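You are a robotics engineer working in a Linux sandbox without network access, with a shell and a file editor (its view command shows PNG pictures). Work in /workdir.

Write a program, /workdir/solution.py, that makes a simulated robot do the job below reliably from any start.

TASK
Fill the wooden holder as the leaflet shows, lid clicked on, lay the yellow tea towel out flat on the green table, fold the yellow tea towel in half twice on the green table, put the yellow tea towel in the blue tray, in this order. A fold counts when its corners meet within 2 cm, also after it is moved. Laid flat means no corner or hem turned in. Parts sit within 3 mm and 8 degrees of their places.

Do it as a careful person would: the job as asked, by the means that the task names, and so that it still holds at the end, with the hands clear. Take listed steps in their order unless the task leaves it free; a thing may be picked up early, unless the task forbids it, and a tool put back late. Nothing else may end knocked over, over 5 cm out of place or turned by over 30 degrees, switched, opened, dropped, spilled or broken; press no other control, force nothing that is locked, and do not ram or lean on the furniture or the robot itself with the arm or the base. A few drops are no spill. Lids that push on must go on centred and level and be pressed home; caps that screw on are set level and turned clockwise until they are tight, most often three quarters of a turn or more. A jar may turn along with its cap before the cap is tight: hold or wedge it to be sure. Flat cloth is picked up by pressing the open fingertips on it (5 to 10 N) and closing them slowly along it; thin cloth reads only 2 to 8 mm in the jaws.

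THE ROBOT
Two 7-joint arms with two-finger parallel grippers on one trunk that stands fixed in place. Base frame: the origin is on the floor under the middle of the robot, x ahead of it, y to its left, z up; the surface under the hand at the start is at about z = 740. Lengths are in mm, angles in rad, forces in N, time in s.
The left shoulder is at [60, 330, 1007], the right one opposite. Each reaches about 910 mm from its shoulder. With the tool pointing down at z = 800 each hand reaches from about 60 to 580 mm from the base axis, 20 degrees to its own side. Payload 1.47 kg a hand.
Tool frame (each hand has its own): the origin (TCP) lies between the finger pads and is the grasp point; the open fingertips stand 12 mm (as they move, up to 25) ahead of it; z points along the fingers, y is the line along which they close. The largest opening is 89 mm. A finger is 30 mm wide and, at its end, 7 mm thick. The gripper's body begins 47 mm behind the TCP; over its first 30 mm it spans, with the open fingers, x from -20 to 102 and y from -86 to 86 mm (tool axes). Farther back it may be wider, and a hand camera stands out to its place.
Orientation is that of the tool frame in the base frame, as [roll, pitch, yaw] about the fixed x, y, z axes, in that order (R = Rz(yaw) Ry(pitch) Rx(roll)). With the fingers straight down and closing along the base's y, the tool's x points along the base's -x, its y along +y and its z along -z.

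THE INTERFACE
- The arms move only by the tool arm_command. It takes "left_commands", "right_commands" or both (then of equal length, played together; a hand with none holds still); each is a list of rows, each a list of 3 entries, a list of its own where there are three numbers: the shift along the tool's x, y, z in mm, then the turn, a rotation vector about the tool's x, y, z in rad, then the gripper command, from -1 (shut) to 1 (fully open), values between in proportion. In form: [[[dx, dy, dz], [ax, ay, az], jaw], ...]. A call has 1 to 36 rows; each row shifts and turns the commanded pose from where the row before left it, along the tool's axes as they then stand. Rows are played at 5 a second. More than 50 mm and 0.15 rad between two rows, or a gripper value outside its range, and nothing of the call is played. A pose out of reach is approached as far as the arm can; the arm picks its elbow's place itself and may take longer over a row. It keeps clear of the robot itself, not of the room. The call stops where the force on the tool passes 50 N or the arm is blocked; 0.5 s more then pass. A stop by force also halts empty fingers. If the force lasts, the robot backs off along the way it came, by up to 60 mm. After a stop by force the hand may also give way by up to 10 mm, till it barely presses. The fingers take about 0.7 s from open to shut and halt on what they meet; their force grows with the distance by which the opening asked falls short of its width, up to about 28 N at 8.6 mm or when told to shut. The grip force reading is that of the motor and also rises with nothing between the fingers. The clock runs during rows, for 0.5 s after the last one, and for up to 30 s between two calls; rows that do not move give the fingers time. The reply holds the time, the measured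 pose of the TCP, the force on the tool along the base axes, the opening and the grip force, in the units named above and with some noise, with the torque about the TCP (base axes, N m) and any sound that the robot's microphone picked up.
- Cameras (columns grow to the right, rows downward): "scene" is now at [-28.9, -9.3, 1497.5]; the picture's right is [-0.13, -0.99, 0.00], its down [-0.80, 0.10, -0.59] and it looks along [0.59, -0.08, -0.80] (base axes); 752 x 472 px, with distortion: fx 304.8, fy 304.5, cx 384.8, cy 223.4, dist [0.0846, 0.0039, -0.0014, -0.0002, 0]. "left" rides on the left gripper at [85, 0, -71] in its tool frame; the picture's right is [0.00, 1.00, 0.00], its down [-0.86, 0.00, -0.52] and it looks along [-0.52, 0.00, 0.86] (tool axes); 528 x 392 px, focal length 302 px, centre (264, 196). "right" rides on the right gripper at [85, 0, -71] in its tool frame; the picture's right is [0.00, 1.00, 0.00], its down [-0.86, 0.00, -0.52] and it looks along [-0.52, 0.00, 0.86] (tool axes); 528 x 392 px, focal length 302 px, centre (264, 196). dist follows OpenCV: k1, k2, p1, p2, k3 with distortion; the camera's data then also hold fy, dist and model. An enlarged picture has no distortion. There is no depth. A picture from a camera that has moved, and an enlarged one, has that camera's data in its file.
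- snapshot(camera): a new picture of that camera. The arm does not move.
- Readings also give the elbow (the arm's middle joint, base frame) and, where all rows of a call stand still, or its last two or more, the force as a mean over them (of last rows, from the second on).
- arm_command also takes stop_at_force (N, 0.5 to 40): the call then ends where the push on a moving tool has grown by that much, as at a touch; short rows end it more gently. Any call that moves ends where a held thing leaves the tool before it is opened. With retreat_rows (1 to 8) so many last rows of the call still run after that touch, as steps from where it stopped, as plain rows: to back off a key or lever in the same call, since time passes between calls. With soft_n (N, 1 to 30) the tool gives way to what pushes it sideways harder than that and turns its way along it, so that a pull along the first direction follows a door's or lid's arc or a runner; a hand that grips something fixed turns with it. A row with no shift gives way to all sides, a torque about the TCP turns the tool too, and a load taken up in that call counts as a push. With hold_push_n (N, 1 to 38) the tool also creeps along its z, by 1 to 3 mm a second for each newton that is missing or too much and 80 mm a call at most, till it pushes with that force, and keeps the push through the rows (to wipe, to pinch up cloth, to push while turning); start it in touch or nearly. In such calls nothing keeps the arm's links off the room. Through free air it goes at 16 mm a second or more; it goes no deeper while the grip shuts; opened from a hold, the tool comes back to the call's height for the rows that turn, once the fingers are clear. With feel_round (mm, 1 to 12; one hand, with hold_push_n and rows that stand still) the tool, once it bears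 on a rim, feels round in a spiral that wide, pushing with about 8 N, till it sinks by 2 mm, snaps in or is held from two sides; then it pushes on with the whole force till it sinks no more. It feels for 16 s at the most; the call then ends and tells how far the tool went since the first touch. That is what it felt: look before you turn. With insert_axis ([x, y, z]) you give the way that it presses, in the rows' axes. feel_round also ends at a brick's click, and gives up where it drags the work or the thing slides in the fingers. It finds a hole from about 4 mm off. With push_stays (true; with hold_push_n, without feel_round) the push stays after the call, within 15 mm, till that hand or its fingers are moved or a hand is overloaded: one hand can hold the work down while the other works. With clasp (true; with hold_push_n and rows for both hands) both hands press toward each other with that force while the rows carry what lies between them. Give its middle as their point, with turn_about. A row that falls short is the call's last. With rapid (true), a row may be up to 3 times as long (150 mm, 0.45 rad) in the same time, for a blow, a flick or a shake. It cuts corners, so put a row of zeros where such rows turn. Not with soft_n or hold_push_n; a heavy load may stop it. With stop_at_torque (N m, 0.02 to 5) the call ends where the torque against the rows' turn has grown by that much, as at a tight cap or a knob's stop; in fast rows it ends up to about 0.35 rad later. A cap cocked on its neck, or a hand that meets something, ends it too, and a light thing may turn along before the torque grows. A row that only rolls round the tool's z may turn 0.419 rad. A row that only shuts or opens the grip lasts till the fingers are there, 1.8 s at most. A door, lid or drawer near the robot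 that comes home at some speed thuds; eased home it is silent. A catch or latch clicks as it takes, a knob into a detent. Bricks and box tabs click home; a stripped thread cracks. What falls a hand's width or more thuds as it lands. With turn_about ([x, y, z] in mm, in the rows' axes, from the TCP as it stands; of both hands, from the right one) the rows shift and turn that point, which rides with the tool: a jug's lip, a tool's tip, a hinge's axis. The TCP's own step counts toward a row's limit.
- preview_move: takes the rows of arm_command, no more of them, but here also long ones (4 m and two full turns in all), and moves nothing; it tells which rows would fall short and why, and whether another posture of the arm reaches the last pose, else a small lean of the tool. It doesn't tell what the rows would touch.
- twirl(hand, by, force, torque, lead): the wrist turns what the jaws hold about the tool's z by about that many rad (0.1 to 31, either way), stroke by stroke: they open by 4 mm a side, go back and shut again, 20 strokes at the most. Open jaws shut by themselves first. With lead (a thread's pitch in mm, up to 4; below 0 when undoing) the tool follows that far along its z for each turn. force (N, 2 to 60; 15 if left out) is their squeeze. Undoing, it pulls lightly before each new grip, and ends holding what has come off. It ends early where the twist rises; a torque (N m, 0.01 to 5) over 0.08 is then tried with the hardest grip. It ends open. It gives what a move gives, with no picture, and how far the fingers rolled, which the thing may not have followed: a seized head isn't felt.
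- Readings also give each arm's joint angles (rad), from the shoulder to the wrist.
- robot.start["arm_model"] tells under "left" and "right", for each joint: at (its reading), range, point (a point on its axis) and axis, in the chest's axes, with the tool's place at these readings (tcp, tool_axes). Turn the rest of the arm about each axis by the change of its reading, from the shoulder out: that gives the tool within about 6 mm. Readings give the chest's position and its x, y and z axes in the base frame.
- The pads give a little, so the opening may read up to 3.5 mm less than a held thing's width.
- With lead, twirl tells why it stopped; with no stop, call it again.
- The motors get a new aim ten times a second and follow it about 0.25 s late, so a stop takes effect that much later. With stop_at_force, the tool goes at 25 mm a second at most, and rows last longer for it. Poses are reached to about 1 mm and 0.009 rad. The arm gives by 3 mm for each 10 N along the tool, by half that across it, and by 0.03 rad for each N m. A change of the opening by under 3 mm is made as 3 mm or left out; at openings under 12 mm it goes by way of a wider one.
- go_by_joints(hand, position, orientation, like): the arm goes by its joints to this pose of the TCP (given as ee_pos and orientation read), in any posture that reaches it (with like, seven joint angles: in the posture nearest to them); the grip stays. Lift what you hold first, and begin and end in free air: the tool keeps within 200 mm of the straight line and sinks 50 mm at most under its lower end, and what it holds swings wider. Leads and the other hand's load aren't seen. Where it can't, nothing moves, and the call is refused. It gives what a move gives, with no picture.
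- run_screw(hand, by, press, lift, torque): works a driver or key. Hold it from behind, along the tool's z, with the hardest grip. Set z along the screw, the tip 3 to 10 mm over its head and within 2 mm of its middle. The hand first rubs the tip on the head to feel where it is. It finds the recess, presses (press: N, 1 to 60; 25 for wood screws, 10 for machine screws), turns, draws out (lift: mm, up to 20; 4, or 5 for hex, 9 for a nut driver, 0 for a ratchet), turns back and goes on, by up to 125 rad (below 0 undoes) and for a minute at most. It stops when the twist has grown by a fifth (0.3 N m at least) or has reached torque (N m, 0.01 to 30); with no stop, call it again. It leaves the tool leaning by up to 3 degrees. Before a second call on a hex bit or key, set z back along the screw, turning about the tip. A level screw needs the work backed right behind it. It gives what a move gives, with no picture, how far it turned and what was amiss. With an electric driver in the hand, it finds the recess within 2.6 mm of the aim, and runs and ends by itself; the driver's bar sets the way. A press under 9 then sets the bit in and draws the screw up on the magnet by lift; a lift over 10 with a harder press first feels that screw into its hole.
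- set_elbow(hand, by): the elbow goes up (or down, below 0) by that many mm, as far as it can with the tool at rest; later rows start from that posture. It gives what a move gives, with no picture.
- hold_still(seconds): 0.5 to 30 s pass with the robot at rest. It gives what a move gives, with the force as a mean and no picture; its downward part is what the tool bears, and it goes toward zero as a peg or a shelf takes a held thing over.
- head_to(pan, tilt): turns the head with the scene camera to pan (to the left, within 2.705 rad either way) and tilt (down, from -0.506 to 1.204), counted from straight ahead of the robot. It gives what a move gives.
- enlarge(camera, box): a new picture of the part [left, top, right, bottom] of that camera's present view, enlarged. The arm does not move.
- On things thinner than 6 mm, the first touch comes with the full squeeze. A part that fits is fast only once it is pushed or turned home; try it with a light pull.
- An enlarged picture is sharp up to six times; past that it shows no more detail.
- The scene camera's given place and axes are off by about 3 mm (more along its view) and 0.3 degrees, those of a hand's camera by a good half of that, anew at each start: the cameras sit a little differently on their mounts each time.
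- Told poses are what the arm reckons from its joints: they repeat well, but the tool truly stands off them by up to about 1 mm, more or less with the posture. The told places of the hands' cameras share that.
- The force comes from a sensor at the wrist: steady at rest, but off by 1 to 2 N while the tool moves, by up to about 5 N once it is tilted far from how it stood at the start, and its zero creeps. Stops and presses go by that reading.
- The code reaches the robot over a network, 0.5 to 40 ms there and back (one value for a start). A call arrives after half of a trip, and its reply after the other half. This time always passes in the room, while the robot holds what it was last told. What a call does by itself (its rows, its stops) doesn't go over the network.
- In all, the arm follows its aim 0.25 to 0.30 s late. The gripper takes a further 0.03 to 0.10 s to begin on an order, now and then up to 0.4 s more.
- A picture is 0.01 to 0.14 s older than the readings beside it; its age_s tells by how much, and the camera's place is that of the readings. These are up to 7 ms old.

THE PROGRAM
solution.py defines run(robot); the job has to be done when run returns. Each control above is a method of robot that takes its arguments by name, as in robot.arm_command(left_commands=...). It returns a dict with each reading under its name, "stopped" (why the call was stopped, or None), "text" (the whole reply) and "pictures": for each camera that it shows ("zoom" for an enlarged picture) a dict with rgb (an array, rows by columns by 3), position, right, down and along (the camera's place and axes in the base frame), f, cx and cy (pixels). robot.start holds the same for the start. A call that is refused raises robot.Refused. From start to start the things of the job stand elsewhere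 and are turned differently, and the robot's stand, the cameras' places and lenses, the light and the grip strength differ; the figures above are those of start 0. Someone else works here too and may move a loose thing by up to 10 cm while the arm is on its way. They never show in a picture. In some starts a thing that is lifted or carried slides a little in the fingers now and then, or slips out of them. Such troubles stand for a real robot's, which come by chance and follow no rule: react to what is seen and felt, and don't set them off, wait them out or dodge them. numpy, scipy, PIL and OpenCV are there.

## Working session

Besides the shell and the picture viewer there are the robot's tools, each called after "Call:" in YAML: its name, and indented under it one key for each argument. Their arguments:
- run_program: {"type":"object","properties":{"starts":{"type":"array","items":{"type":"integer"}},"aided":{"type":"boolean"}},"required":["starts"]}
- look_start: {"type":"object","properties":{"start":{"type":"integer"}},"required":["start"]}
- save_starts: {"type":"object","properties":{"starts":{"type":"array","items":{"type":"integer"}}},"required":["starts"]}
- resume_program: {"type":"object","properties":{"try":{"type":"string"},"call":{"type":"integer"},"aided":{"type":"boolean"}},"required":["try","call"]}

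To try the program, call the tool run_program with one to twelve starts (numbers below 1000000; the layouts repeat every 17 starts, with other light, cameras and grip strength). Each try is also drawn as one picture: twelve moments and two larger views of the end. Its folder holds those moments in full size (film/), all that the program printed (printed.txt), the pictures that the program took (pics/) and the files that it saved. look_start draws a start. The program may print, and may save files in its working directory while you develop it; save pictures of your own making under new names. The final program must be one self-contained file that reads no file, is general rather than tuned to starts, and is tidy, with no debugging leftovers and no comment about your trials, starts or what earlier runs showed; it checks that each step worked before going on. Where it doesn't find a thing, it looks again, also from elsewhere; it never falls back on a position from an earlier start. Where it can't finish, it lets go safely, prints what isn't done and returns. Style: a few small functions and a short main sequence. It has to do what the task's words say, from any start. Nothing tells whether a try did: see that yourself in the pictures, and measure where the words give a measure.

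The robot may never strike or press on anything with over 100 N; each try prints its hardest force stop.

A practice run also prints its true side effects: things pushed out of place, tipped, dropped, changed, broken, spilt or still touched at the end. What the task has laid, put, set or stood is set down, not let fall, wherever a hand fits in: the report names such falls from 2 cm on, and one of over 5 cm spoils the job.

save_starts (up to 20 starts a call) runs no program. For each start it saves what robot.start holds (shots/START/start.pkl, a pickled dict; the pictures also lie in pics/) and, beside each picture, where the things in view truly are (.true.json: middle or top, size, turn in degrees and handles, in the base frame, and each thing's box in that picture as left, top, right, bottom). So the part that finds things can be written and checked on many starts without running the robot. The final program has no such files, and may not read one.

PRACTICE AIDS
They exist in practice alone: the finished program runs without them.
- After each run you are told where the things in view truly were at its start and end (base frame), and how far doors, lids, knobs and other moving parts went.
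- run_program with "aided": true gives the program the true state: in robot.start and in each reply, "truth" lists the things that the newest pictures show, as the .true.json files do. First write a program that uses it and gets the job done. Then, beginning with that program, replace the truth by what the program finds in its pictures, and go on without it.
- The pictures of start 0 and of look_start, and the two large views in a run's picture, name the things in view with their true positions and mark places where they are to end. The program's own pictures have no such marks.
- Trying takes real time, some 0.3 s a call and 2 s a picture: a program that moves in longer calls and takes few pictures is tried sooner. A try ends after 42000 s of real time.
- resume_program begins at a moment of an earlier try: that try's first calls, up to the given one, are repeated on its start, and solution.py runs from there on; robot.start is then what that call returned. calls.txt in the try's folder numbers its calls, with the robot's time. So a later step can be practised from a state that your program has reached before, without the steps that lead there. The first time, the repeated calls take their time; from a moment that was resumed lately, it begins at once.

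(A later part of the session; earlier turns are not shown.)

```bash
cd /workdir/dev; cat base.py cloth.py
```

```text
from dataclasses import dataclass
from itertools import permutations, product

import cv2
import numpy as np
from scipy import ndimage
from scipy.optimize import least_squares
from scipy.spatial.transform import Rotation

TABLE = 740.0
SHOULDER = {"left": np.array([60.0, 330.0]), "right": np.array([60.0, -330.0])}
SIDE = {"left": 1, "right": -1}
OTHER = {"left": "right", "right": "left"}
FULL_GAP = 89.0


def finger_reach(gap):
    """How far the fingertips stand ahead of the TCP at this opening."""
    return np.interp(gap, [0, 15, 30, 50, 70, 89], [24.5, 25.2, 24.8, 22.9, 18.6, 12.3])


class Trouble(Exception):
    """A step cannot be finished."""


# ---------------------------------------------------------------- geometry

def unit(v):
    return np.asarray(v, float) / (np.linalg.norm(v) + 1e-9)


def heading(angle):
    return np.array([np.cos(angle), np.sin(angle)])


def angle_of(v):
    return np.arctan2(v[1], v[0])


def wrap(angle, period=2 * np.pi):
    return (angle + period / 2) % period - period / 2


def turned(points, angle):
    c, s = np.cos(angle), np.sin(angle)
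    return np.asarray(points, float) @ np.array([[c, s], [-s, c]])


def at_height(points, z):
    points = np.asarray(points, float)
    return np.concatenate([points, np.broadcast_to(z, points.shape[:-1])[..., None]], -1)


def pose(xy, z, turn, lean=(0, 0)):
    """A hand pose: place, heading of the camera's side, and the fingers' lean from straight down."""
    return np.array([xy[0], xy[1], z, turn, lean[0], lean[1]], float)


def frame(p):
    return (Rotation.from_rotvec([p[5], -p[4], 0]) * Rotation.from_euler("z", p[3])).as_matrix()


def pose_of(place, axes, near_turn):
    lean = -unit(axes[:2, 2]) * np.arccos(np.clip(axes[2, 2], -1, 1))
    turn = angle_of(Rotation.from_rotvec([-lean[1], lean[0], 0]).apply(axes[:, 0]))
    return pose(place, place[2], near_turn + wrap(turn - near_turn), lean)


def tool_axes(p):
    return frame(p) * [1, -1, -1]


def placed(p, points):
    return p[:3] + np.asarray(points, float) @ frame(p).T


def carried(p, old, new):
    """Where pose p comes to be when something fixed to it goes from pose old to pose new."""
    change = frame(new) @ frame(old).T
    return pose_of(new[:3] + change @ (p - old)[:3], change @ frame(p), p[3] + new[3] - old[3])


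def raised(p, by):
    return p + [0, 0, by, 0, 0, 0]


def bearing(hand, xy):
    """The heading at which the wrist is in the middle of its range."""
    return angle_of(np.asarray(xy[:2]) - SHOULDER[hand])


def in_reach(hand, p, spare=15):
    """Whether the wrist is near enough to the shoulder at this pose."""
    fingers = tool_axes(p)[:, 2]
    flange = p[:3] - 247 * fingers - at_height(SHOULDER[hand], 1007)
    along = flange @ fingers
    return np.hypot(along, np.linalg.norm(flange - along * fingers) - 76) < 645 - spare


def upright(hand, xy, z, turn=None, lean=(0, 0)):
    """A pose in reach, with the fingers as near to upright, or to the given lean, as may be."""
    outward = bearing(hand, xy)
    turn = outward if turn is None else outward + wrap(turn - outward)
    for stoop in np.arange(0, 1.0, 0.025):
        p = pose(xy, z, turn, lean + stoop * heading(outward))
        if in_reach(hand, p):
            break
    return p


def tips_at(p, place, gap):
    """The pose p shifted so that the fingertips are at the place."""
    return p + np.r_[place - placed(p, [0, 0, -finger_reach(gap)]), 0, 0, 0]


# ---------------------------------------------------------------- cameras

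class View:
    """A picture with its camera."""

    def __init__(self, picture):
        self.rgb = picture["rgb"]
        self.eye = np.array(picture["position"], float)
        axes = np.array([picture["right"], picture["down"], picture["along"]], float)
        self.axes = Rotation.from_matrix(axes).as_matrix()
        self.focal = np.array([picture["f"], picture.get("fy", picture["f"])])
        self.centre = np.array([picture["cx"], picture["cy"]]) - 0.5
        self.k1 = picture["dist"][0] if "dist" in picture else 0.0

    def pixels(self, points):
        local = (np.asarray(points, float) - self.eye) @ self.axes.T
        flat = local[..., :2] / np.maximum(local[..., 2:], 1.0)
        return self.centre + self.focal * flat * (1 + self.k1 * (flat ** 2).sum(-1, keepdims=True))

    def on_plane(self, pixels, z):
        flat = (np.asarray(pixels, float) - self.centre) / self.focal
        flat = flat / (1 + self.k1 * (flat ** 2).sum(-1, keepdims=True))
        rays = at_height(flat, 1.0) @ self.axes
        return self.eye[:2] + rays[..., :2] * (z - self.eye[2]) / rays[..., 2:]


# ---------------------------------------------------------------- the robot

class Rig:
    """The robot, moved by absolute poses and finger gaps."""

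    def __init__(self, robot):
        self.robot = robot
        self.state = robot.start
        self.gap = {hand: FULL_GAP if self.width(hand) > 80 else 0.0 for hand in SIDE}
        self.sounds, self.parked = [], set()
        self.scene_error = np.zeros(3)

    def width(self, hand):
        return self.state[hand + "_grip_width"]

    def force(self, hand):
        return np.array(self.state[hand + "_contact_force"])

    def pose(self, hand):
        place = self.state[hand + "_ee_pos"]
        axes = Rotation.from_euler("xyz", self.state[hand + "_orientation"]).as_matrix()
        wrist = bearing(hand, place) + SIDE[hand] * self.state[hand + "_joint angles"][6]
        return pose_of(place, axes * [1, -1, -1], wrist)

    def play(self, paths, **options):
        """Plays lists of (pose, gap), one entry a row; tells whether the robot stopped early."""
        rows = {}
        for hand, path in paths.items():
            last, rows[hand] = self.pose(hand), []
            for p, gap in path:
                axes = tool_axes(last)
                turn = Rotation.from_matrix(axes.T @ tool_axes(p)).as_rotvec()
                jaw = float(np.clip(2 * gap / FULL_GAP - 1, -1, 1))
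                rows[hand].append([((p - last)[:3] @ axes).round(4).tolist(), turn.round(6).tolist(), jaw])
                last = p
        for first in range(0, len(path), 36):
            commands = {hand + "_commands": rows[hand][first:first + 36] for hand in rows}
            self.state = self.robot.arm_command(**commands, **options)
            self.parked -= set(paths)
            self.sounds += [line for line in self.state["text"].splitlines() if line.startswith("heard")]
            self.gap.update({hand: paths[hand][first:first + 36][-1][1] for hand in paths})
            astray = max(np.linalg.norm((self.pose(hand) - paths[hand][first:first + 36][-1][0])[:3]) for hand in paths)
            if astray > 20 and not self.state["stopped"] and "hold_push_n" not in options:
                note("ASTRAY", astray, {h: self.pose(h) - paths[h][first:first + 36][-1][0] for h in paths}, self.state["text"].splitlines()[-1][:200])
            if self.state["stopped"] or astray > 25:
                return True
        return False

    def move(self, goals, gap=None, step=45.0, rest=0, **options):
        """Takes each hand in goals through its pose or list of poses, all hands in step."""
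        legs = {hand: np.vstack([self.pose(hand), goal]) for hand, goal in goals.items()}
        paths = {hand: [] for hand in goals}
        for spans in zip(*(np.diff(leg, axis=0) for leg in legs.values())):
            count = max(max(np.linalg.norm(s[:3]) / step, (abs(s[3]) + np.linalg.norm(s[4:])) / 0.14) for s in spans)
            count = max(1, int(np.ceil(count)))
            for (hand, path), span in zip(paths.items(), spans):
                start = path[-1] if path else legs[hand][0]
                path += [start + span * k / count for k in range(1, count + 1)]
        return self.play({hand: [(p, self.gap[hand] if gap is None else gap) for p in path + path[-1:] * rest]
                          for hand, path in paths.items()}, **options)

    def rise(self, hand, z=TABLE + 130):
        now = self.pose(hand)
        if now[2] < z - 5:
            self.move({hand: upright(hand, now, z, now[3])})

    def look(self, hand, xy, height):
        """The hand camera's view from above a place, with the fingers open."""
        self.rise(hand)
        self.move({hand: upright(hand, xy, TABLE + height)}, gap=FULL_GAP, rest=1)
        return self.view(hand)

    def park(self, hand):
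        """Takes an empty hand out of the head's view of the table."""
        if hand in self.parked:
            return
        self.rise(hand)
        goal = pose((270, 540 * SIDE[hand]), 1020, 0.8 * SIDE[hand])
        for _ in range(2):
            try:
                self.state = self.robot.go_by_joints(
                    hand=hand, position=goal[:3].tolist(), like=[-0.8, -0.6, 0, 2.5, 0, 1.25, 0],
                    orientation=Rotation.from_matrix(tool_axes(goal)).as_euler("xyz").tolist())
                break
            except self.robot.Refused:
                note("PARK refused")
                self.move({hand: [upright(hand, (400, 330 * SIDE[hand]), 1000), goal]})
        self.parked.add(hand)

    def clear_hands(self):
        """Parks the hands. The farther one goes first, since its arm may be passing over the other."""
        for hand in sorted(SIDE, key=lambda hand: -self.pose(hand)[0]):
            self.park(hand)

    def corrected(self, camera, picture):
        view = View(picture)
        view.eye -= self.scene_error * (camera == "scene")
        return view

    def view(self, camera):
        return self.corrected(camera, self.robot.snapshot(camera=camera)["pictures"][camera])

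    def seek(self, find, name):
        """The head's view and what find makes of it. While that is None, the head turns and looks again."""
        pan, tilt = self.robot.start["head pan, tilt"]
        for aside, down in [(0.4, 0), (-0.4, 0), (0, 0.2), (0, 0), (0, 0)]:
            view = self.view("scene")
            if (found := find(view)) is not None:
                return view, found
            self.state = self.robot.head_to(pan=pan + aside, tilt=min(tilt + down, 1.2))
        raise Trouble(f"the {name} is nowhere to be seen")

    def close_view(self, camera, whole, points):
        """An enlarged picture that just holds the points; whole is a present view of that camera."""
        pixels = whole.pixels(points).reshape(-1, 2)
        size = np.array(whole.rgb.shape[1::-1])
        half = size / 2 * np.clip((np.ptp(pixels, axis=0) / size).max(), 1 / 6, 1)
        middle = np.clip((pixels.min(0) + pixels.max(0)) / 2, half, size - half)
        box = [int(round(v)) for v in (*(middle - half), *(middle + half))]
        return self.corrected(camera, self.robot.enlarge(camera=camera, box=box)["pictures"]["zoom"])


# ---------------------------------------------------------------- seeing the towel

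TOWEL = (450.0, 315.0)
TRUE_CORNER = 0.35  # from this quality on, a pointed place is most likely a corner of the hems


class Lost(Exception):
    """The towel is not in the fingers, or not where it should be."""


@dataclass
class Corner:
    xy: np.ndarray
    outward: float  # heading of its tip
    quality: float  # near 1 for a corner of the hems that lies flat and bare


@dataclass
class Hem:
    points: np.ndarray  # a millimetre apart, with the cloth on their left
    cornered: list  # whether the first point is a true corner, and whether the last is


def evenly(points):
    """Points a millimetre apart along a line."""
    run = np.r_[0, np.linalg.norm(np.diff(points, axis=0), axis=1).cumsum()]
    return np.column_stack([np.interp(np.arange(run[-1]), run, column) for column in points.T])


class Cloth:
    """What a picture shows of the towel, laid onto the table's level."""

    def __init__(self, view, low, high, cell=1.25):
        self.grid = grid = Map(low, high, cell)
        colour, (red, blue) = colours(view), tints(view)

        def layer(image):
            return grid.layer(view, image, TABLE + 1)

        yellow = ndimage.binary_opening(layer(colour["yellow"]) > 0.5, iterations=round(2.5 / cell))
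        near_yellow = ndimage.distance_transform_edt(~yellow) * cell < 13
        white = layer((red > -0.14) & (blue > -0.14)) > 0.5
        paper = ndimage.binary_dilation(white & ~near_yellow, iterations=round(18 / cell), mask=white)
        self.ground = (layer(colour["green"] | colour["blue"]) > 0.5) | paper
        cloth = (layer((red > -0.14) & (red < 0.5)) > 0.5) & near_yellow & ~paper
        self.mask = ndimage.binary_fill_holes(largest_patch(ndimage.binary_opening(cloth, iterations=2)))
        self.area = self.mask.sum() * grid.cell ** 2
        self.light = np.log(layer(view.rgb[..., 0]) + 6)
        along_x, along_y = np.gradient(ndimage.gaussian_filter(layer(blue), 1))
        self.weave = (along_x + 1j * along_y) ** 4 / (along_x ** 2 + along_y ** 2 + 1e-9)
        self.corners = self.find_corners() if self.area > 1000 and cell < 2 else []

    def outline(self):
        """Points around the towel, counterclockwise and a millimetre apart."""
        cells = max(cv2.findContours(np.uint8(self.mask), cv2.RETR_EXTERNAL, cv2.CHAIN_APPROX_NONE)[0], key=len)
        points = ndimage.gaussian_filter1d(self.grid.xy[cells[:, 0, 1], cells[:, 0, 0]], 1.5, axis=0, mode="wrap")
        return evenly(points[::int(np.sign(cv2.contourArea(np.float32(points), oriented=True)))])

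    def find_corners(self):
        """The pointed places of the outline, the most corner-like first."""
        points = self.outline()
        back, ahead = np.roll(points, 25, axis=0) - points, np.roll(points, -25, axis=0) - points
        depth = np.linalg.norm(back + ahead, axis=1) * self.grid.value(self.mask, points + (back + ahead) / 3)
        tips = np.flatnonzero((depth > 14) & (depth == ndimage.maximum_filter1d(depth, 41, mode="wrap")))
        return sorted((self.judge(np.roll(points, -tip, axis=0)) for tip in tips), key=lambda corner: -corner.quality)

    def judge(self, points):
        """Rates the first of the outline's points: straight hems at a right angle, square to the check, no creases."""
        hems = points[6:42], points[:-42:-1][5:]
        ways = [unit(hem[18:].mean(0) - hem[:18].mean(0)) for hem in hems]
        normals = np.array([turned(way, np.pi / 2) for way in ways])
        crooked = max(np.std(hem @ normal) for hem, normal in zip(hems, normals))
        skew, outward = np.arcsin(ways[0] @ ways[1]), angle_of(-ways[0] - ways[1])
        xy = np.linalg.lstsq(normals, [hem.mean(0) @ normal for hem, normal in zip(hems, normals)], rcond=None)[0]
        if np.linalg.norm(xy - points[0]) > 8:
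            xy = points[0]
        inside = self.grid.filled(xy + np.array([[5, 5], [48, 5], [38, 38], [5, 48]]) @ ways) & self.mask
        if inside.sum() < 100:
            return Corner(points[0], outward, 0.0)
        square = -(self.weave[inside].sum() * np.exp(-4j * outward)).real / abs(self.weave[inside]).sum()
        bare = self.grid.value(self.ground, xy + np.vstack([np.outer(np.arange(0, 40, 4), a) - 6 * b
                                                            for a, b in (ways, ways[::-1])])).mean()
        faults = [crooked / 1.0, skew / 0.35, (1 - square) / 0.5, self.light[inside].std() / 0.12, (1 - bare) / 0.3]
        corner = Corner(xy, outward, 1 / (1 + np.sum(np.square(faults))))
        corner.faults = np.array(faults)
        return corner

    def places(self):
        """The corners, and further places all along the outline."""
        points = self.outline()
        across = turned(np.roll(points, 15, axis=0) - np.roll(points, -15, axis=0), np.pi / 2)
        across *= np.sign(np.sum(across * (points - points.mean(0))))
        return self.corners + [Corner(xy, angle_of(way), 0.0) for xy, way in zip(points[::70], across[::70])]

    def frame(self):
        """The corners of the smallest rectangle around the towel."""
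        return cv2.boxPoints(cv2.minAreaRect(np.float32(self.grid.xy[self.mask]))).astype(float)

    def hems(self):
        """Stretches of the outline that are straight and run with the check."""
        points = self.outline()
        back, ahead = points - np.roll(points, 18, axis=0), np.roll(points, -18, axis=0) - points
        way, bend = angle_of((back + ahead).T), wrap(angle_of(ahead.T) - angle_of(back.T))
        inside = points + 26 * heading(way + np.pi / 2).T
        core = self.weave * ndimage.binary_erosion(self.mask, iterations=3)
        real, imaginary, weight = (self.grid.value(ndimage.gaussian_filter(layer, 15 / self.grid.cell), inside)
                                   for layer in (core.real, core.imag, abs(core)))
        even = (abs(bend) < 0.45) & (((real + 1j * imaginary) * np.exp(-4j * way)).real > 0.15 * weight)
        points, even = (np.roll(values, -abs(bend).argmax(), axis=0) for values in (points, even))
        hems = []
        for run, in ndimage.find_objects(ndimage.label(even)[0]):
            if run.stop - run.start > 150:
                ends = [self.corner_near(end) for end in points[run][[0, -1]]]
                line = np.vstack([ends[0].xy, points[run][::8], ends[1].xy])
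                hems.append(Hem(evenly(line), [end.quality > TRUE_CORNER for end in ends]))
        return hems

    def corner_near(self, xy):
        return next((corner for corner in self.corners if np.linalg.norm(corner.xy - xy) < 30), Corner(xy, 0.0, 0.0))

    def tips(self):
        """The outline's four outermost points in the order near left, near right, far right, far left."""
        frame, points = self.frame(), self.outline()
        ways = [unit(unit(frame[k] - frame[k - 1]) + unit(frame[k] - frame[k - 3])) for k in range(4)]
        ways.sort(key=lambda way: (angle_of(way) - np.pi / 2) % (2 * np.pi))
        return np.array([points[np.argmax(points @ way)] for way in ways])

    def lengths(self):
        """Lengths of the near, right, far and left side."""
        return np.linalg.norm(self.tips() - np.roll(self.tips(), -1, axis=0), axis=1)

    def sides(self):
        """The middles of the near, right, far and left side."""
        middles = (self.tips() + np.roll(self.tips(), -1, axis=0)) / 2
        return [Corner(xy, angle_of(xy - middles[k - 2]), 1.0) for k, xy in enumerate(middles)]

    def middle_of(self, side):
        """Where this picture shows the middle of the side; None if it is not near that place."""
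        depth, along = turned(self.grid.xy[self.mask] - side.xy, -side.outward).T
        hem = depth[abs(along) < 15].max(initial=-np.inf)
        if abs(hem) > 35:
            return None
        band = along[(depth < hem - 20) & (depth > hem - 70)]
        shift, length = band.mean(), np.sqrt(12) * band.std()
        note("   band", length, shift)
        if length > TOWEL[0] - 30:  # a long side's slack is in its far half, where it was let go
            shift -= np.sin(side.outward) * (458 - length) / 2
        return side.xy + turned([hem, shift], side.outward) if abs(shift) < 25 else None

    def lie(self):
        """Middle and heading of the open towel, going by its far hem and its long sides."""
        near, far = self.tips().reshape(2, 2, 2).mean(1)
        return far - TOWEL[0] / 2 * unit(far - near), angle_of(far - near)

    def is_open(self, front):
        """Whether the towel lies open lengthwise; its near hem may hang over the table's front edge."""
        near, right, far, left = self.lengths()
        least = np.where(self.tips()[:2, 0] < front, 300, TOWEL[0] - 16)
        wide = abs(far - TOWEL[1]) < 18 and abs(near - TOWEL[1]) < 30
        return wide and ([left, right] > least).all() and self.area > 0.95 * TOWEL[1] * (left + right) / 2

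    def is_folded(self, times):
        """Whether the towel has the outline that it should have after so many folds, with nothing turned in.

        Corners that miss each other by 2 cm make the hems' side that much longer, or a folded side half as much.
        """
        if times == 0 and min(self.corner_near(tip).quality for tip in self.tips()) < 0.15:
            return False
        least, most = np.array([[(299, 434, 299, 434), (331, 466, 331, 466)], [(299, 210, 288, 210), (329, 234, 329, 234)],
                                [(200, 143, 200, 143), (236, 170, 236, 170)]][times])
        return (least < self.lengths()).all() and (self.lengths() < most).all() and self.area > 0.94 * np.prod(TOWEL) / 2 ** times
```

```bash
cd /workdir/dev; diff towel7.py towel.py
```

```text
6,7c6,7
< TRY = dict(force=8, until=14, gap2=78, in2=35, nod=0.4, lift=52, slide=8, ahead=75, deep=47, rub=0, open=60,
<            way=[(-190, 52, 0), (-60, 52, 0), (-10, 24, 0), (25, 22, 0)])
---
> TRY = dict(force=8, until=14, gap2=78, fgap=78, in2=35, nod=0.4, slide=8, ahead=75, seq=1, lift=16, bal=0, lag=0,
>            deep=40, pgap=66, puntil=14, pnod=0.3, open=66, away=0, low=18, past=10, pdrift=1)
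88a89,91
>         self.stage = 0  # how many are done of: laid flat, folded once, folded twice, put away
>         self.rounds = 50  # how many more times it may be lifted to spread it
>         self.closed_side = None  # which side of the quartered towel the first fold makes
91,95d93
<     def clear_hands(self):
<         """Parks the hands. The farther one goes first, since its arm may be passing over the other."""
<         for hand in sorted(SIDE, key=lambda hand: -self.rig.pose(hand)[0]):
<             self.rig.park(hand)
< 
98,104c96,99
<         rig, (low, high) = self.rig, self.table
<         self.clear_hands()
<         whole = rig.view("scene")
<         cloth = Cloth(whole, low - [0, 40], high + [0, 40], 2.5)
<         if cloth.area < 5000:
<             raise Trouble("the towel is nowhere to be seen")
<         self.find_tray(whole)
---
>         rig = self.rig
>         rig.clear_hands()
>         whole, cloth = rig.seek(self.spot_cloth, "towel")
>         self.tray = self.spot_tray(whole) or self.tray or rig.seek(self.spot_tray, "tray")[1]
113,114c108,113
<     def find_tray(self, view):
<         """Notes where the tray stands, if the view shows about all of it."""
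---
>     def spot_cloth(self, view):
>         cloth = Cloth(view, self.table[0] - [0, 40], self.table[1] + [0, 40], 2.5)
>         return cloth if cloth.area > 5000 else None
> 
>     def spot_tray(self, view):
>         """The tray's middle and heading, if the view shows about all of it."""
117,120c116,120
<         if blue.sum() * grid.cell ** 2 > 0.85 * TRAY.prod():
<             frame = cv2.boxPoints(cv2.minAreaRect(np.float32(grid.xy[blue]))).astype(float)
<             long_side = max(frame[1] - frame[0], frame[2] - frame[1], key=np.linalg.norm)
<             self.tray = frame.mean(0), wrap(angle_of(long_side), np.pi)
---
>         if blue.sum() * grid.cell ** 2 < 0.85 * TRAY.prod():
>             return None
>         frame = cv2.boxPoints(cv2.minAreaRect(np.float32(grid.xy[blue]))).astype(float)
>         long_side = max(frame[1] - frame[0], frame[2] - frame[1], key=np.linalg.norm)
>         return frame.mean(0), wrap(angle_of(long_side), np.pi)
132,133c132
<         if self.tray:  # fingers have room in the tray too
<             self.clear = np.maximum(self.clear, self.depth_in_tray(grid.xy) - 12)
---
>         self.clear = np.maximum(self.clear, self.depth_in_tray(grid.xy) - 12)  # fingers have room in the tray too
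164c163
<         if self.tray and self.depth_in_tray(outline).max() > -20:
---
>         if self.depth_in_tray(outline).max() > -20:
173c172
<             self.clear_hands()
---
>             rig.park(hand)
235,237c234,236
<         rig = self.rig
<         steps = [(np.r_[np.multiply(drift, (gap - start) / 2), finger_reach(gap) - finger_reach(start), 0, 0, 0], gap)
<                  for gap in [*np.linspace(start, end, 10), end]]
---
>         rig, gaps = self.rig, [*np.linspace(start, end, 10), end]
>         steps = [(np.r_[np.multiply(drift, (gap - start) / 2), finger_reach(late) - finger_reach(start), 0, 0, 0], gap)
>                  for gap, late in zip(gaps, [start] * TRY["lag"] + gaps)]
240c239
<     def gather(self, outwards, gap, until=0, drift=(0, 0)):
---
>     def gather(self, outwards, gap, until=0, drift=(0, 0), lift=16):
243a243
>         loads = [(rig.force(hand)[2], round(np.dot(rig.state[hand + "_torque"], tool_axes(rig.pose(hand))[:, 0]), 2)) for hand in outwards]
248c248,249
<         rig.move({hand: raised(rig.pose(hand), 16) for hand in outwards}, step=8)
---
>         if lift:
>             rig.move({hand: raised(rig.pose(hand), lift) for hand in outwards}, step=8)
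250c251
<         note("PINCHED", "+".join(outwards), gap, until, TRY["force"], "ok" if held else "EMPTY", w, [rig.width(hand) for hand in outwards], *[rig.pose(hand)[3:] for hand in outwards])
---
>         note("PINCHED", "+".join(outwards), gap, until, TRY["force"], "ok" if held else "EMPTY", w, [rig.width(hand) for hand in outwards], *[rig.pose(hand)[3:] for hand in outwards], np.array(loads).tolist())
459c460,461
<         for attempt in range(40):
---
>         self.stage = 0
>         for attempt in range(self.rounds):
462a465
>                     self.stage, self.rounds = 1, self.rounds - attempt
490,507c493,497
<     def pinch_ridge(self, sides, gap, until):
<         """Pinches up a ridge across the towel, by the very middles of two sides at once."""
<         poses = {}
<         for hand, side, inset, pitch in sides:
<             p = pinch_pose(hand, side.xy - inset * heading(side.outward), along(side.outward), gap, pitch)[1]
<             poses[hand] = self.aim(hand, side, p)
<             self.rig.move({hand: raised(poses[hand], 40)}, gap=gap, step=30)
<         self.touch(poses, gap)
<         self.gather({hand: side.outward for hand, side, _, _ in sides}, gap, until)
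< 
<     def halves(self, hand):
<         """How far the towel reaches to either side of the ridge, as that hand's camera sees it."""
<         view, steps = self.rig.view(hand), np.arange(50, 170, 0.5)
<         rows = np.stack(np.broadcast_arrays(np.arange(-12, 13, 3)[:, None], np.multiply.outer([1, -1], steps)[:, None]), -1)
<         points = at_height(self.tips(hand)[:2] + turned(rows, self.edge()[3]), TABLE + 2)
<         covered = sample(colours(view)["green"], view.pixels(points)) < 0.5
<         keep("halves", view, points=points)
<         return np.median(steps[covered.argmin(-1)], axis=1)
---
>     def hover(self, hand, side, inset, gap, turns, pitch=0.0):
>         """Brings the open fingers over the very middle of a side; gives the pose for the pinch."""
>         p = self.aim(hand, side, pinch_pose(hand, side.xy - inset * heading(side.outward), turns, gap, pitch)[1])
>         self.rig.move({hand: raised(p, 40)}, gap=gap, step=30)
>         return p
511,512c501,503
<         _, right, _, left = cloth.sides()
<         self.pinch_ridge([("left", left, 26, 0), ("right", right, 26, 0)], 36, 0)
---
>         sides = {"left": cloth.sides()[3], "right": cloth.sides()[1]}
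>         self.touch({hand: self.hover(hand, side, 26, 36, along(side.outward)) for hand, side in sides.items()}, 36)
>         self.gather({hand: side.outward for hand, side in sides.items()}, 36)
523,525c514,527
<         near = "left" if hems.xy[1] > crease.xy[1] else "right"
<         self.pinch_ridge([(near, hems, TRY["in2"], 0.25), (OTHER[near], crease, 26, 0)], TRY["gap2"], TRY["until"])
<         (x, y, _, line, spacing), tilts = self.edge(), {near: 0.25, OTHER[near]: 0.0}
---
>         near, far = ("left", "right") if hems.xy[1] > crease.xy[1] else ("right", "left")
>         gap, fgap, until = TRY["gap2"], TRY["fgap"], TRY["until"]
>         poses = {near: self.hover(near, hems, TRY["in2"], gap, along(hems.outward), 0.25),
>                  far: self.hover(far, crease, 26, fgap, along(crease.outward))}
>         if TRY["seq"]:
>             self.touch({far: poses[far]}, fgap)
>             self.gather({far: crease.outward}, fgap, until, lift=TRY["lift"])
>             hand_close(self.rig, near, "cone", poses[near])
>             self.touch({near: poses[near]}, gap)
>             self.gather({near: hems.outward}, gap, until)
>         else:
>             self.touch(poses, gap)
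>             self.gather({near: hems.outward, far: crease.outward}, gap, until)
>         (x, y, _, line, spacing), tilts = self.edge(), {near: 0.25, far: 0.0}
527a530,532
>         hand_close(self.rig, near, "ridge", poses[near])
>         if TRY.get("stop"):
>             raise Trouble("stop")
534a540
>         self.closed_side = 2 + SIDE[far]
539,549c545,558
<         """Slides the folded towel up to the tray, gathers all its layers and draws it in, with the crease ahead."""
<         rig, hand, gap, crease, (tray, turn) = self.rig, "right", 78, cloth.sides()[2], self.tray
<         outward = turn - np.pi / 2
<         way, swing = heading(outward), wrap(outward - crease.outward)
<         p = pinch_pose(hand, crease.xy - TRY["deep"] * heading(crease.outward), [(crease.outward + np.pi / 2, 0)], gap)[1]
<         self.touch({hand: self.aim(hand, crease, p)}, gap)
<         p = rig.pose(hand)
<         rig.move({hand: [pose(tray - short * way, p[2], p[3] + swing) for short in (255, 190)]}, step=12, hold_push_n=4)
<         self.gather({hand: outward}, gap, TRY["until"], way)
<         towel_close(self.rig, "gathered", tray - 190 * way)
<         self.carry({hand: [self.holding(hand, tray + far * way, z, outward, nod * way) for far, z, nod in TRY["way"]]}, 12)
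---
>         """Gathers all layers at the end where the first fold joins them, and lays the towel lengthwise into the tray."""
>         rig, hand, gap, end, (tray, turn) = self.rig, "right", TRY["pgap"], cloth.sides()[self.closed_side], self.tray
>         outward = turn + np.pi * (not TRY["away"])
>         way, length = heading(outward), TOWEL[0] / 2 - TRY["deep"] - gap / 2
>         self.touch({hand: self.hover(hand, end, TRY["deep"], gap, along(end.outward + np.pi / 2))}, gap)
>         self.gather({hand: end.outward}, gap, TRY["puntil"], TRY["pdrift"] * heading(end.outward))
>         xy = self.tips(hand)[:2]
>         towel_close(self.rig, "gathered", xy)
>         self.carry({hand: self.holding(hand, xy - 0.4 * length * heading(end.outward), length + 70, end.outward)}, 15)
>         towel_close(self.rig, "lifted", xy)
>         self.carry({hand: self.holding(hand, tray - 140 * way, length + 60, outward)}, 20, rest=2)
>         towel_close(self.rig, "hanging", tray - 140 * way)
>         stops = [(-115, length + 5, 0), (length - 112 + TRY["past"], TRY["low"], TRY["pnod"])]
>         self.carry({hand: [self.holding(hand, tray + far * way, z, outward, -nod * way) for far, z, nod in stops]}, 12)
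551,553c560
<         if TRY["rub"]:
<             rig.move({hand: raised(rig.pose(hand), -26)}, step=4, stop_at_force=2)
<             self.rub([hand], rig.width(hand), gap, TRY["rub"], -way)
---
>         rig.move({hand: rig.pose(hand) + np.r_[TRY["open"] / 2 * way, 0, 0, 0, 0]}, gap=TRY["open"], step=10)
555a563,567
>     def is_put_away(self, cloth):
>         """Whether the towel is in the tray and has kept its folded size. Its top seems farther from the head than it is."""
>         note("in tray?", self.depth_in_tray(cloth.outline()).min(), cloth.area)
>         return self.depth_in_tray(cloth.outline()).min() > -25 and 24000 < cloth.area < 44000
> 
560,562c572,574
<         cloth, stage = self.spread(), 0
<         for attempt in range(8):
<             note("STAGE", stage)
---
>         cloth = self.spread()
>         for _ in range(16):
>             note("STAGE", self.stage)
564,565c576,577
<                 (self.halve, self.quarter, self.put_away)[stage](cloth)
<                 stage += 1
---
>                 (self.halve, self.quarter, self.put_away)[self.stage - 1](cloth)
>                 self.stage += 1
568,569c580,581
<             cloth = self.observe(("observe", "fold1", "fold2", "tray")[stage])
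<             if stage == 3:
---
>             cloth = self.observe(("observe", "fold1", "fold2", "tray")[self.stage - 1])
>             if self.stage == 4 and self.is_put_away(cloth):
571,573c583,585
<             if not cloth.is_folded(stage):
<                 cloth, stage = self.spread(), 0
<         raise Trouble("the towel is not folded and in the tray")
---
>             if self.stage == 4 or not cloth.is_folded(self.stage - 1):
>                 cloth = self.spread()
>         raise Trouble("the towel does not take its folds")
```

```bash
cd /workdir; grep -l "ridge" dev/e*.py; ls runs | tr '\n' ' '; echo; for f in $(grep -l "'ridge'" runs/*/notes.txt 2>/dev/null); do echo == $f; cut -c1-230 $f | head -60; done | head -150
```

```text
dev/e16.py
dev/e7.py
002_start1 003_start1 004_start14 005_start1 005_start12 005_start5 005_start8 006_start0 006_start5 006_start9 007_start0 007_start12 007_start9 008_start0 008_start1 008_start12 008_start13 008_start14 008_start3 008_start5 008_start8 009_start0 009_start1 009_start10 009_start11 009_start13 009_start14 009_start2 009_start3 009_start4 009_start6 009_start7 009_start9 010_start0 010_start1 010_start10 010_start13 010_start3 010_start4 010_start6 010_start7 010_start9 011_start9 012_start9 013_start9 014_start9 015_start9 016_start9 017_start9 018_start9 019_start9 020_start9 021_start9 022_start9 023_start9 024_start9 025_start9 026_start17 026_start18 026_start19 026_start20 026_start21 026_start22 026_start24 026_start25 026_start27 026_start29 026_start31 026_start33 027_start9 028_start9 029_start34 029_start35 029_start36 029_start37 029_start38 029_start39 029_start40 029_start41 029_start44 029_start46 029_start47 029_start50 030_start9 031_start9 032_start9 033_start51 033_start52 033_start53 033_start54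 033_start55 033_start56 033_start57 033_start58 033_start59 033_start60 033_start61 033_start62 034_start68 034_start69 034_start71 034_start72 034_start74 034_start77 034_start78 034_start80 034_start81 034_start82 034_start83 034_start84 035_start71 036_start80 037_start71 038_start71 039_start100 039_start85 039_start86 039_start87 039_start88 039_start89 039_start91 039_start92 039_start93 039_start94 039_start97 039_start98 040_start92 041_start92 042_start102 042_start103 042_start104 042_start106 042_start108 042_start110 042_start111 042_start112 042_start114 042_start115 042_start117 042_start118 043_start104 
```

```bash
cd /workdir; cat runs/043_start104/notes.txt | cut -c1-260; cat dev/m19.py dev/m28.py
```

```text
[0 531s] VARIANT {}
[3 531s] FOLD1 area 74 [315. 228. 315. 228.] [0.74, 0.72, 0.72, 0.69] [[446, 219, 741], [381, -91, 741], [384, -91, 743], [445, 220, 743]] open 0.51 top 747.0 sides [317.   4. 317.   2.] diag [316. 318.]
[5 535s]    band 321.45 -1.71
[5 535s] side left [414.05  62.34] [-5.48  2.8 ] 2.95 [[446, 219, 741], [381, -91, 741], [384, -91, 743], [445, 220, 743]] open 0.51 top 747.0 sides [317.   4. 317.   2.] diag [316. 318.]
[8 541s]    band 321.38 1.05
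[8 541s] side right [637.59  18.97] [-2.14  1.48] -0.19 [[446, 219, 741], [381, -91, 741], [384, -91, 743], [445, 220, 743]] open 0.51 top 747.0 sides [317.   4. 317.   2.] diag [316. 318.]
[15 554s] PINCHED right 78 14 8 ok [4.3] [4.3] [-0.2  0.   0. ] [[8.3, -0.0]]
[18 554s]   cone [[471, 212, 741], [406, -93, 741], [409, -92, 743], [470, 212, 743]] open 0.44 top 789.0 sides [312.   4. 310.   2.] diag [310. 312.]
[24 564s] PINCHED left 78 14 8 ok [4.9] [4.9] [-0.19  0.25 -0.05] [[8.2, -0.05]]
[26 565s] RIDGE left true [-119.  117.  117. -118.] w 4.9 4.3
[29 565s]   ridge [[442, 180, 741], [392, -51, 741], [394, -51, 743], [440, 179, 742]] open 0.38 top 804.0 sides [236.   3. 235.   2.] diag [236. 235.]
[32 573s]   draped 164.48 [[484, 152, 794], [479, 155, 795], [472, 151, 799], [511, 145, 802]] open 0.07 top 960.0 sides [ 6.  9. 40. 29.] diag [13. 34.]
[32 573s] place [ 486.57 -100.  ] 0 15.0
[35 580s]   folded 164.48 4.3 4.1 [[412, 14, 742], [412, 16, 743], [413, 15, 745], [422, 17, 741]] open 0.22 top 785.0 sides [ 2.  2. 10. 10.] diag [ 3. 10.]
[35 580s]    release at [array([538.11, -17.88,  16.65]), array([ 537.63, -181.54,   17.26])]
[43 591s] FOLD2 area 39 [226. 160. 222. 167.] [0.79, 0.7, 0.52, 0.36] [[412, 14, 742], [411, 15, 743], [415, 14, 745], [421, 17, 741]] open 0.26 top 752.0 sides [ 2.  5.  8. 10.] diag [ 4. 10.]
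[45 595s]    band 165.12 -7.86
[45 595s] side right [ 501.08 -211.11] [-7.88  0.8 ] -1.55 [[412, 14, 742], [411, 15, 743], [415, 14, 745], [421, 17, 741]] open 0.26 top 752.0 sides [ 2.  5.  8. 10.] diag [ 4. 10.]
[52 606s] PINCHED right 66 14 8 ok [13.2] [12.7] [ 0.02  0.   -0.  ] [[9.0, -0.07]]
[53 606s]   gathered [[412, 15, 742], [411, 17, 743], [416, 16, 745], [422, 19, 741]] open 0.22 top 785.0 sides [ 2.  5.  8. 11.] diag [ 5. 11.]
[56 610s]   lifted [[494, -61, 741], [423, -63, 798], [424, -59, 803], [497, -48, 741]] open 0.11 top 982.0 sides [91.  6. 96. 13.] diag [94. 95.]
[59 615s]   hanging [[695, -372, 745], [730, -394, 781], [731, -398, 784], [713, -376, 747]] open 0.09 top 975.0 sides [55.  5. 47. 19.] diag [59. 42.]
[62 621s]   in the tray [[694, -372, 745], [681, -370, 745], [675, -364, 752], [714, -376, 745]] open 0.22 top 794.0 sides [13. 11. 41. 20.] diag [22. 34.]
[64 622s]    release at [array([ 492.59, -373.28,   17.5 ])]
[70 628s] TRAY area 38 [137. 172. 180. 264.] [0.28, 0.23, 0.14, 0.07, 0.02] [[694, -372, 745], [682, -370, 745], [677, -365, 750], [714, -376, 745]] open 0.24 top 792.0 sides [12.  9. 39. 20.] diag [19. 33.]
[70 628s] in tray? -44.83 37634.38
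[70 628s] real 553.91
from off import *
# usage: m19.py cols width run:lo:hi[:tagprefix] ... : raw kept pictures
ims=[]
for a in sys.argv[3:]:
    run,lo,hi,*tag=a.split(':')
    for d in loadlog(run):
        if int(lo)<=d['n']<=int(hi) and 'rgb' in d and (not tag or any(d['tag'].startswith(t) for t in tag[0].split(','))):
            im=bgr(d['rgb'])
            if d['tag'].startswith('peek') and im.shape[1]>700: im=cv2.resize(im[40:400,150:630],None,fx=1.5,fy=1.5,interpolation=cv2.INTER_CUBIC)
            cv2.putText(im,f"{run[9:]}:{d['n']} {d['tag']}",(5,22),0,.7,(0,0,255),2); ims.append(im)
mont(ims,'/workdir/view/m.png',int(sys.argv[1]),int(sys.argv[2]))
from m13 import *
import re
# usage: m28.py cols scale run[:lo:hi] : observations with the holds that were chosen
ims=[]
for a in sys.argv[3:]:
    run,*rng=a.split(':'); lo,hi=(int(rng[0]),int(rng[1])) if rng else (0,9999)
    holds={int(m[1]):m[2] for m in re.finditer(r'\[(\d+) \d+s\] HOLD (.*)',open(f'/workdir/runs/{run}/notes.txt').read())}
    for d in loadlog(run):
        if 'low' in d and lo<=d['n']<=hi:
            v=mkview(d); c=Cloth(v,d['low'],d['high']); g=c.grid
            im=np.uint8(np.nan_to_num(sample(v.rgb,v.pixels(at_height(g.xy,741)))))[...,::-1].copy()
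            def px(p): return tuple(int(x) for x in ((np.array(p[:2])-g.low)/g.cell)[::-1].round())
            for k in c.corners:
                if k.quality>TRUE_CORNER: cv2.circle(im,px(k.xy),10,(255,255,255),2)
            if d.get('truth'):
                for p in d['truth']['own_corners']: cv2.circle(im,px(p),3,(0,0,0),-1)
            h=holds.get(d['n'],''); w=h.split()
            for m in re.finditer(r'([lr])\d\.\d \[(\S+), (\S+)\]',h): cv2.circle(im,px((float(m[2]),float(m[3]))),8,(0,0,255) if m[1]=='r' else (255,0,0),-1)
            im=im[::-1,::-1].copy(); cv2.putText(im,f"{run[9:]}:{d['n']} "+(('Z' if w[1]=='same' else 'B' if w[0]=='hem' else 'L')+w[2].strip('-') if w else d['tag'][:5]),(3,24),0,.9,(255,255,255),2); ims.append(im)
sheet(ims,int(sys.argv[1]),k=float(sys.argv[2]))
```

```bash
cd /workdir; cat dev/e16.py; cat runs/038_start71/notes.txt runs/037_start71/notes.txt | cut -c1-250
```

```text
def corners(rig):
    rig.view('scene')
    return np.array(TAP.truth['yellow tea towel']['own_corners'], float)[:, :2]
def ridge_cycles(t, cloth, variants):
    rig = t.rig; hems, _, crease, _ = cloth.sides(); depth = np.linalg.norm(hems.xy - crease.xy)
    near = "left" if hems.xy[1] > crease.xy[1] else "right"; far = OTHER[near]; C = corners(rig)
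    for n, (gap, until) in enumerate(variants):
        order = np.argsort(C[:, 1]); R, L = order[:2], order[2:]
        left = unit(C[L].mean(0) - C[R].mean(0)); ahead = turned(left, -np.pi / 2); mid = C.mean(0); a = angle_of(ahead)
        if a * SIDE[near] > -0.08 or np.linalg.norm(C[L[0]] - C[L[1]]) > 25 or np.linalg.norm(C[R[0]] - C[R[1]]) > 25: note('cycles end', a); break
        G = {near: (pinch_pose(near, mid + 35 * ahead, a + np.pi, gap, 0, 0.25)[1], a + np.pi), far: (pinch_pose(far, mid + (depth - 26) * ahead, a, gap, 0, 0)[1], a)}
        for h, (p, _) in G.items(): rig.move({h: ([upright(h, p, TABLE + 140, p[3], p[4:])] if n == 0 else []) + [raised(p, 45)]}, gap=gap)
        note('BEFORE', ((C - mid) @ heading(a + np.pi / 2) * (1 if near == 'right' else -1)).round())
        if t.pinch(G, gap, until):
            rig.move({h: raised(rig.pose(h), 34 - t.tips(h)[2]) for h in G}, step=8)
            ridge_note(t, near, f'g{gap}u{until}')
            t.iron(gap + 8, {h: np.zeros(2) for h in G}, 6)
        C = corners(rig); width = (C[L].mean(0) - C[R].mean(0)) @ left; note('   width', width)
        if width < 308:
            side = 1 if (C.mean(0) - hems.xy) @ left < 0 else -1; shift = side * (width / 2 - 45) * left
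            rig.move({h: raised(p, 35) + np.r_[shift, 0, 0, 0, 0] for h, (p, _) in G.items()}, gap=30, rest=1)
            for h, (p, _) in G.items(): rig.move({h: raised(rig.pose(h), -40)}, step=5, stop_at_force=3)
            rig.play({h: [(rig.pose(h) + np.r_[s * side * (325 - width) * left, 0, 0, 0, 0], 30) for s in np.linspace(0, 1, 6)] for h in G}, hold_push_n=4)
            rig.move({h: raised(rig.pose(h), 40) for h in G})
            C = corners(rig); note('   smoothed', (C[L].mean(0) - C[R].mean(0)) @ left)
def run(robot):
    robot = Tap(robot); rig = Rig(robot)
    rig.park('right'); rig.park('left')
    table = find_table(rig.view('scene'))
    f = Filling(rig, table)
    try:
        f.fill()
    except Trouble as e:
        note('TROUBLE', e); print(e); return
    note('PART1 DONE real', time.time()-robot.t0, 'scene error', rig.scene_error, 'holder', f.holder)
    rig.park('left')
    table = find_table(rig.view('scene'))
    t = Towel(rig, table, f.holder)
    TRY['limit'] = robot.t + 600
    try:
        cloth = t.spread(); note('STAGE', 0)
        t.halve(cloth); cloth = t.observe('fold1')
        if not cloth.is_folded(1): raise Trouble('fold 1')
        variants = [(54, 0), (54, 14), (66, 14), (78, 0), (78, 14), (78, 24)]
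        ridge_cycles(t, cloth, [variants[k] for k in RNG.permutation(6)[:5 if robot.t < 750 else 2]])
        note('STAGE', 1); t.quarter(t.observe('fold1')); cloth = t.observe('fold2')
        ways = [('ridge', 0.0, 0.025)[k] for k in RNG.permutation(3)]
        for k, TRY['carry'] in enumerate(ways):
            note('CARRY', TRY['carry'])
            try:
                if k == 2: t.put_away(cloth); t.observe('tray'); break
                crease = cloth.sides()[1]; t.scoop(crease); xy = t.tips('right')[:2]
                t.carry({'right': [t.holding('right', xy + s * heading(crease.outward), z, crease.outward) for s, z in [(10, 45), (30, 18)]]}, 12)
                t.iron(66, {'right': np.zeros(2)}) if TRY['carry'] == 'ridge' else t.release(40)
            except Lost:
                note('LOST'); t.put_down()
            cloth = t.observe('fold2')
    except (Trouble, Lost) as e:
        note('TROUBLE', e); print(e); t.release()
    note('real', time.time()-robot.t0)
[0 46s] SLIPPED 0.0 [612.2 463.4] None
[2 48s] holder [615.5  386.   739.5    4.75   0.     0.  ] [615.17 386.67 739.09   4.75   0.     0.  ]
[3 48s] seated? medium ring [ 6.15 -4.44 11.49  0.    0.13 -0.04] 0.39
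[5 50s] fallen [696.74 384.3  764.16   3.14  -1.48   0.05] 0.5 [{'name': 'medium pastry ring', 'centre': [579.0, 483.0, 783.0], 'size': [49.0, 49.0, 16.0], 'yaw': 78.0, 'tilt': 90, 'foot_top_z': [748.0, 817.0]}]
[7 55s] fallen [713.96 376.78 778.01   3.14  -1.4   -0.03] 0.24 [{'name': 'medium pastry ring', 'centre': [579.0, 483.0, 783.0], 'size': [49.0, 49.0, 16.0], 'yaw': 78.0, 'tilt': 90, 'foot_top_z': [748.0, 817.0]}]
[8 55s]    fallen close [715.19 376.23 781.9    3.14  -1.41  -0.02] 0.33
[9 60s] ASTRAY 23.13 {'left': array([-22.26,   3.11,   5.45,   0.03,   0.16,   0.  ])} head pan, tilt: [-0.079, 0.99]
[12 64s] EMPTY 38.7
[15 67s] fallen [776.69 445.11 759.27   0.     1.51  -0.08] 0.31 [{'name': 'medium pastry ring', 'centre': [579.0, 483.0, 783.0], 'size': [49.0, 49.0, 16.0], 'yaw': 78.0, 'tilt': 90, 'foot_top_z': [748.0, 817.0]}]
[17 72s] fallen [764.47 463.09 760.59   0.     0.99  -0.14] 0.26 [{'name': 'medium pastry ring', 'centre': [579.0, 483.0, 783.0], 'size': [49.0, 49.0, 16.0], 'yaw': 78.0, 'tilt': 90, 'foot_top_z': [748.0, 817.0]}]
[18 72s]    fallen close [762.56 462.51 756.99   0.     1.08  -0.17] 0.19
[20 77s] fallen [784.05 452.99 757.89   5.76   1.3   -0.79] 0.31 [{'name': 'medium pastry ring', 'centre': [579.0, 483.0, 783.0], 'size': [49.0, 49.0, 16.0], 'yaw': 78.0, 'tilt': 90, 'foot_top_z': [748.0, 817.0]}]
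[22 82s] fallen [769.34 457.02 759.27   0.     0.93  -0.14] 0.25 [{'name': 'medium pastry ring', 'centre': [579.0, 483.0, 783.0], 'size': [49.0, 49.0, 16.0], 'yaw': 78.0, 'tilt': 90, 'foot_top_z': [748.0, 817.0]}]
[23 82s]    fallen close [767.5  452.36 759.2    0.     1.03  -0.12] 0.25
[25 88s] fallen [782.02 446.93 764.72   0.     1.48  -0.08] 0.3 [{'name': 'medium pastry ring', 'centre': [579.0, 483.0, 783.0], 'size': [49.0, 49.0, 16.0], 'yaw': 78.0, 'tilt': 90, 'foot_top_z': [748.0, 817.0]}]
[27 93s] fallen [773.81 444.24 761.5    0.     1.54   0.03] 0.3 [{'name': 'medium pastry ring', 'centre': [579.0, 483.0, 783.0], 'size': [49.0, 49.0, 16.0], 'yaw': 78.0, 'tilt': 90, 'foot_top_z': [748.0, 817.0]}]
[28 93s]    fallen close [771.78 445.46 757.3    0.     1.53   0.02] 0.24
[28 93s] False
[30 98s] nothing at [715.19 376.23] medium ring
[0 46s] SLIPPED 48.4 [612.5 463.3] None
[3 48s] holder [615.5  386.   739.5    4.75   0.     0.  ] [615.49 386.59 739.24   4.75   0.     0.  ]
[4 48s] seated? medium ring [ 6.83 -5.33 14.6   0.    0.14 -0.01] 0.44
[5 48s] SOUND ['heard: thud']
[6 50s] fallen [617.58 394.3  760.35   0.52   0.07   0.03] 0.57 [{'name': 'medium pastry ring', 'centre': [617.0, 390.0, 766.0], 'size': [49.0, 49.0, 16.0], 'yaw': 84.0, 'tilt': 0, 'foot_top_z': [758.0, 774.0]}]
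[8 55s] fallen [616.35 392.36 758.69   4.19  -0.01   0.01] 0.78 [{'name': 'medium pastry ring', 'centre': [617.0, 390.0, 766.0], 'size': [49.0, 49.0, 16.0], 'yaw': 84.0, 'tilt': 0, 'foot_top_z': [758.0, 774.0]}]
[9 55s]    fallen close [615.91 392.51 757.42   4.19  -0.01   0.01] 1.0
[18 76s] False
[22 78s] inspect medium ring [449.48 402.86 739.79   0.  ] 0.96
[24 80s] pregrasp [-0.53 -1.53  0.    0.  ] 0.72 [0.88 0.   0.  ]
[31 88s]    free fit [-2.02  1.13 -1.69  0.   -1.88  0.7 ] 0.7
[31 88s] compare part [-0.12  1.29 -0.    0.   -0.5   0.63] 0.64 holder [-0.43 -1.26  0.13  0.08] 0.88
[35 95s] down [-0.88 -0.2 ] [-0.21  0.01  0.39] [0.1 0.3 0.1] 48.4 stopped in row 11 (left hand): the force on the tool changed
[39 99s] holder [615.06 385.32 739.5    4.75   0.     0.  ] [615.31 386.43 739.37   4.75   0.     0.  ]
[40 99s] seated? medium ring [-0.46  0.72  0.7   0.   -0.01  0.01] 0.96
[40 99s] placed True
```

```bash
cd /workdir/dev; python3 m19.py 3 620 043_start104:30:70; cat ../runs/043_start104/calls.txt | tail -45 | cut -c1-140
```

```text
340 565.1 s snapshot
341 565.1 s snapshot
342 565.2 s snapshot
343 565.2 s enlarge
344 568.0 s arm_command
345 572.6 s arm_command
346 572.6 s snapshot
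347 576.2 s arm_command
348 580.0 s arm_command
349 580.0 s snapshot
350 582.1 s arm_command
351 583.1 s arm_command
352 584.5 s arm_command
353 586.7 s go_by_joints
354 587.9 s arm_command
355 590.8 s go_by_joints
356 590.9 s snapshot
357 591.0 s enlarge
358 594.7 s arm_command
359 594.7 s snapshot
360 597.0 s arm_command
361 598.0 s arm_command
362 600.0 s arm_command
363 602.8 s arm_command
364 603.6 s arm_command
365 605.5 s arm_command
366 606.5 s arm_command
367 606.5 s snapshot
368 606.6 s enlarge
369 610.0 s arm_command
370 610.0 s snapshot
371 610.1 s enlarge
372 615.3 s arm_command
373 615.3 s snapshot
374 615.4 s enlarge
375 620.7 s arm_command
376 620.8 s snapshot
377 620.8 s enlarge
378 622.2 s arm_command
379 623.4 s arm_command
380 624.5 s arm_command
381 625.7 s arm_command
382 628.4 s go_by_joints
383 628.5 s snapshot
384 628.6 s enlarge
```

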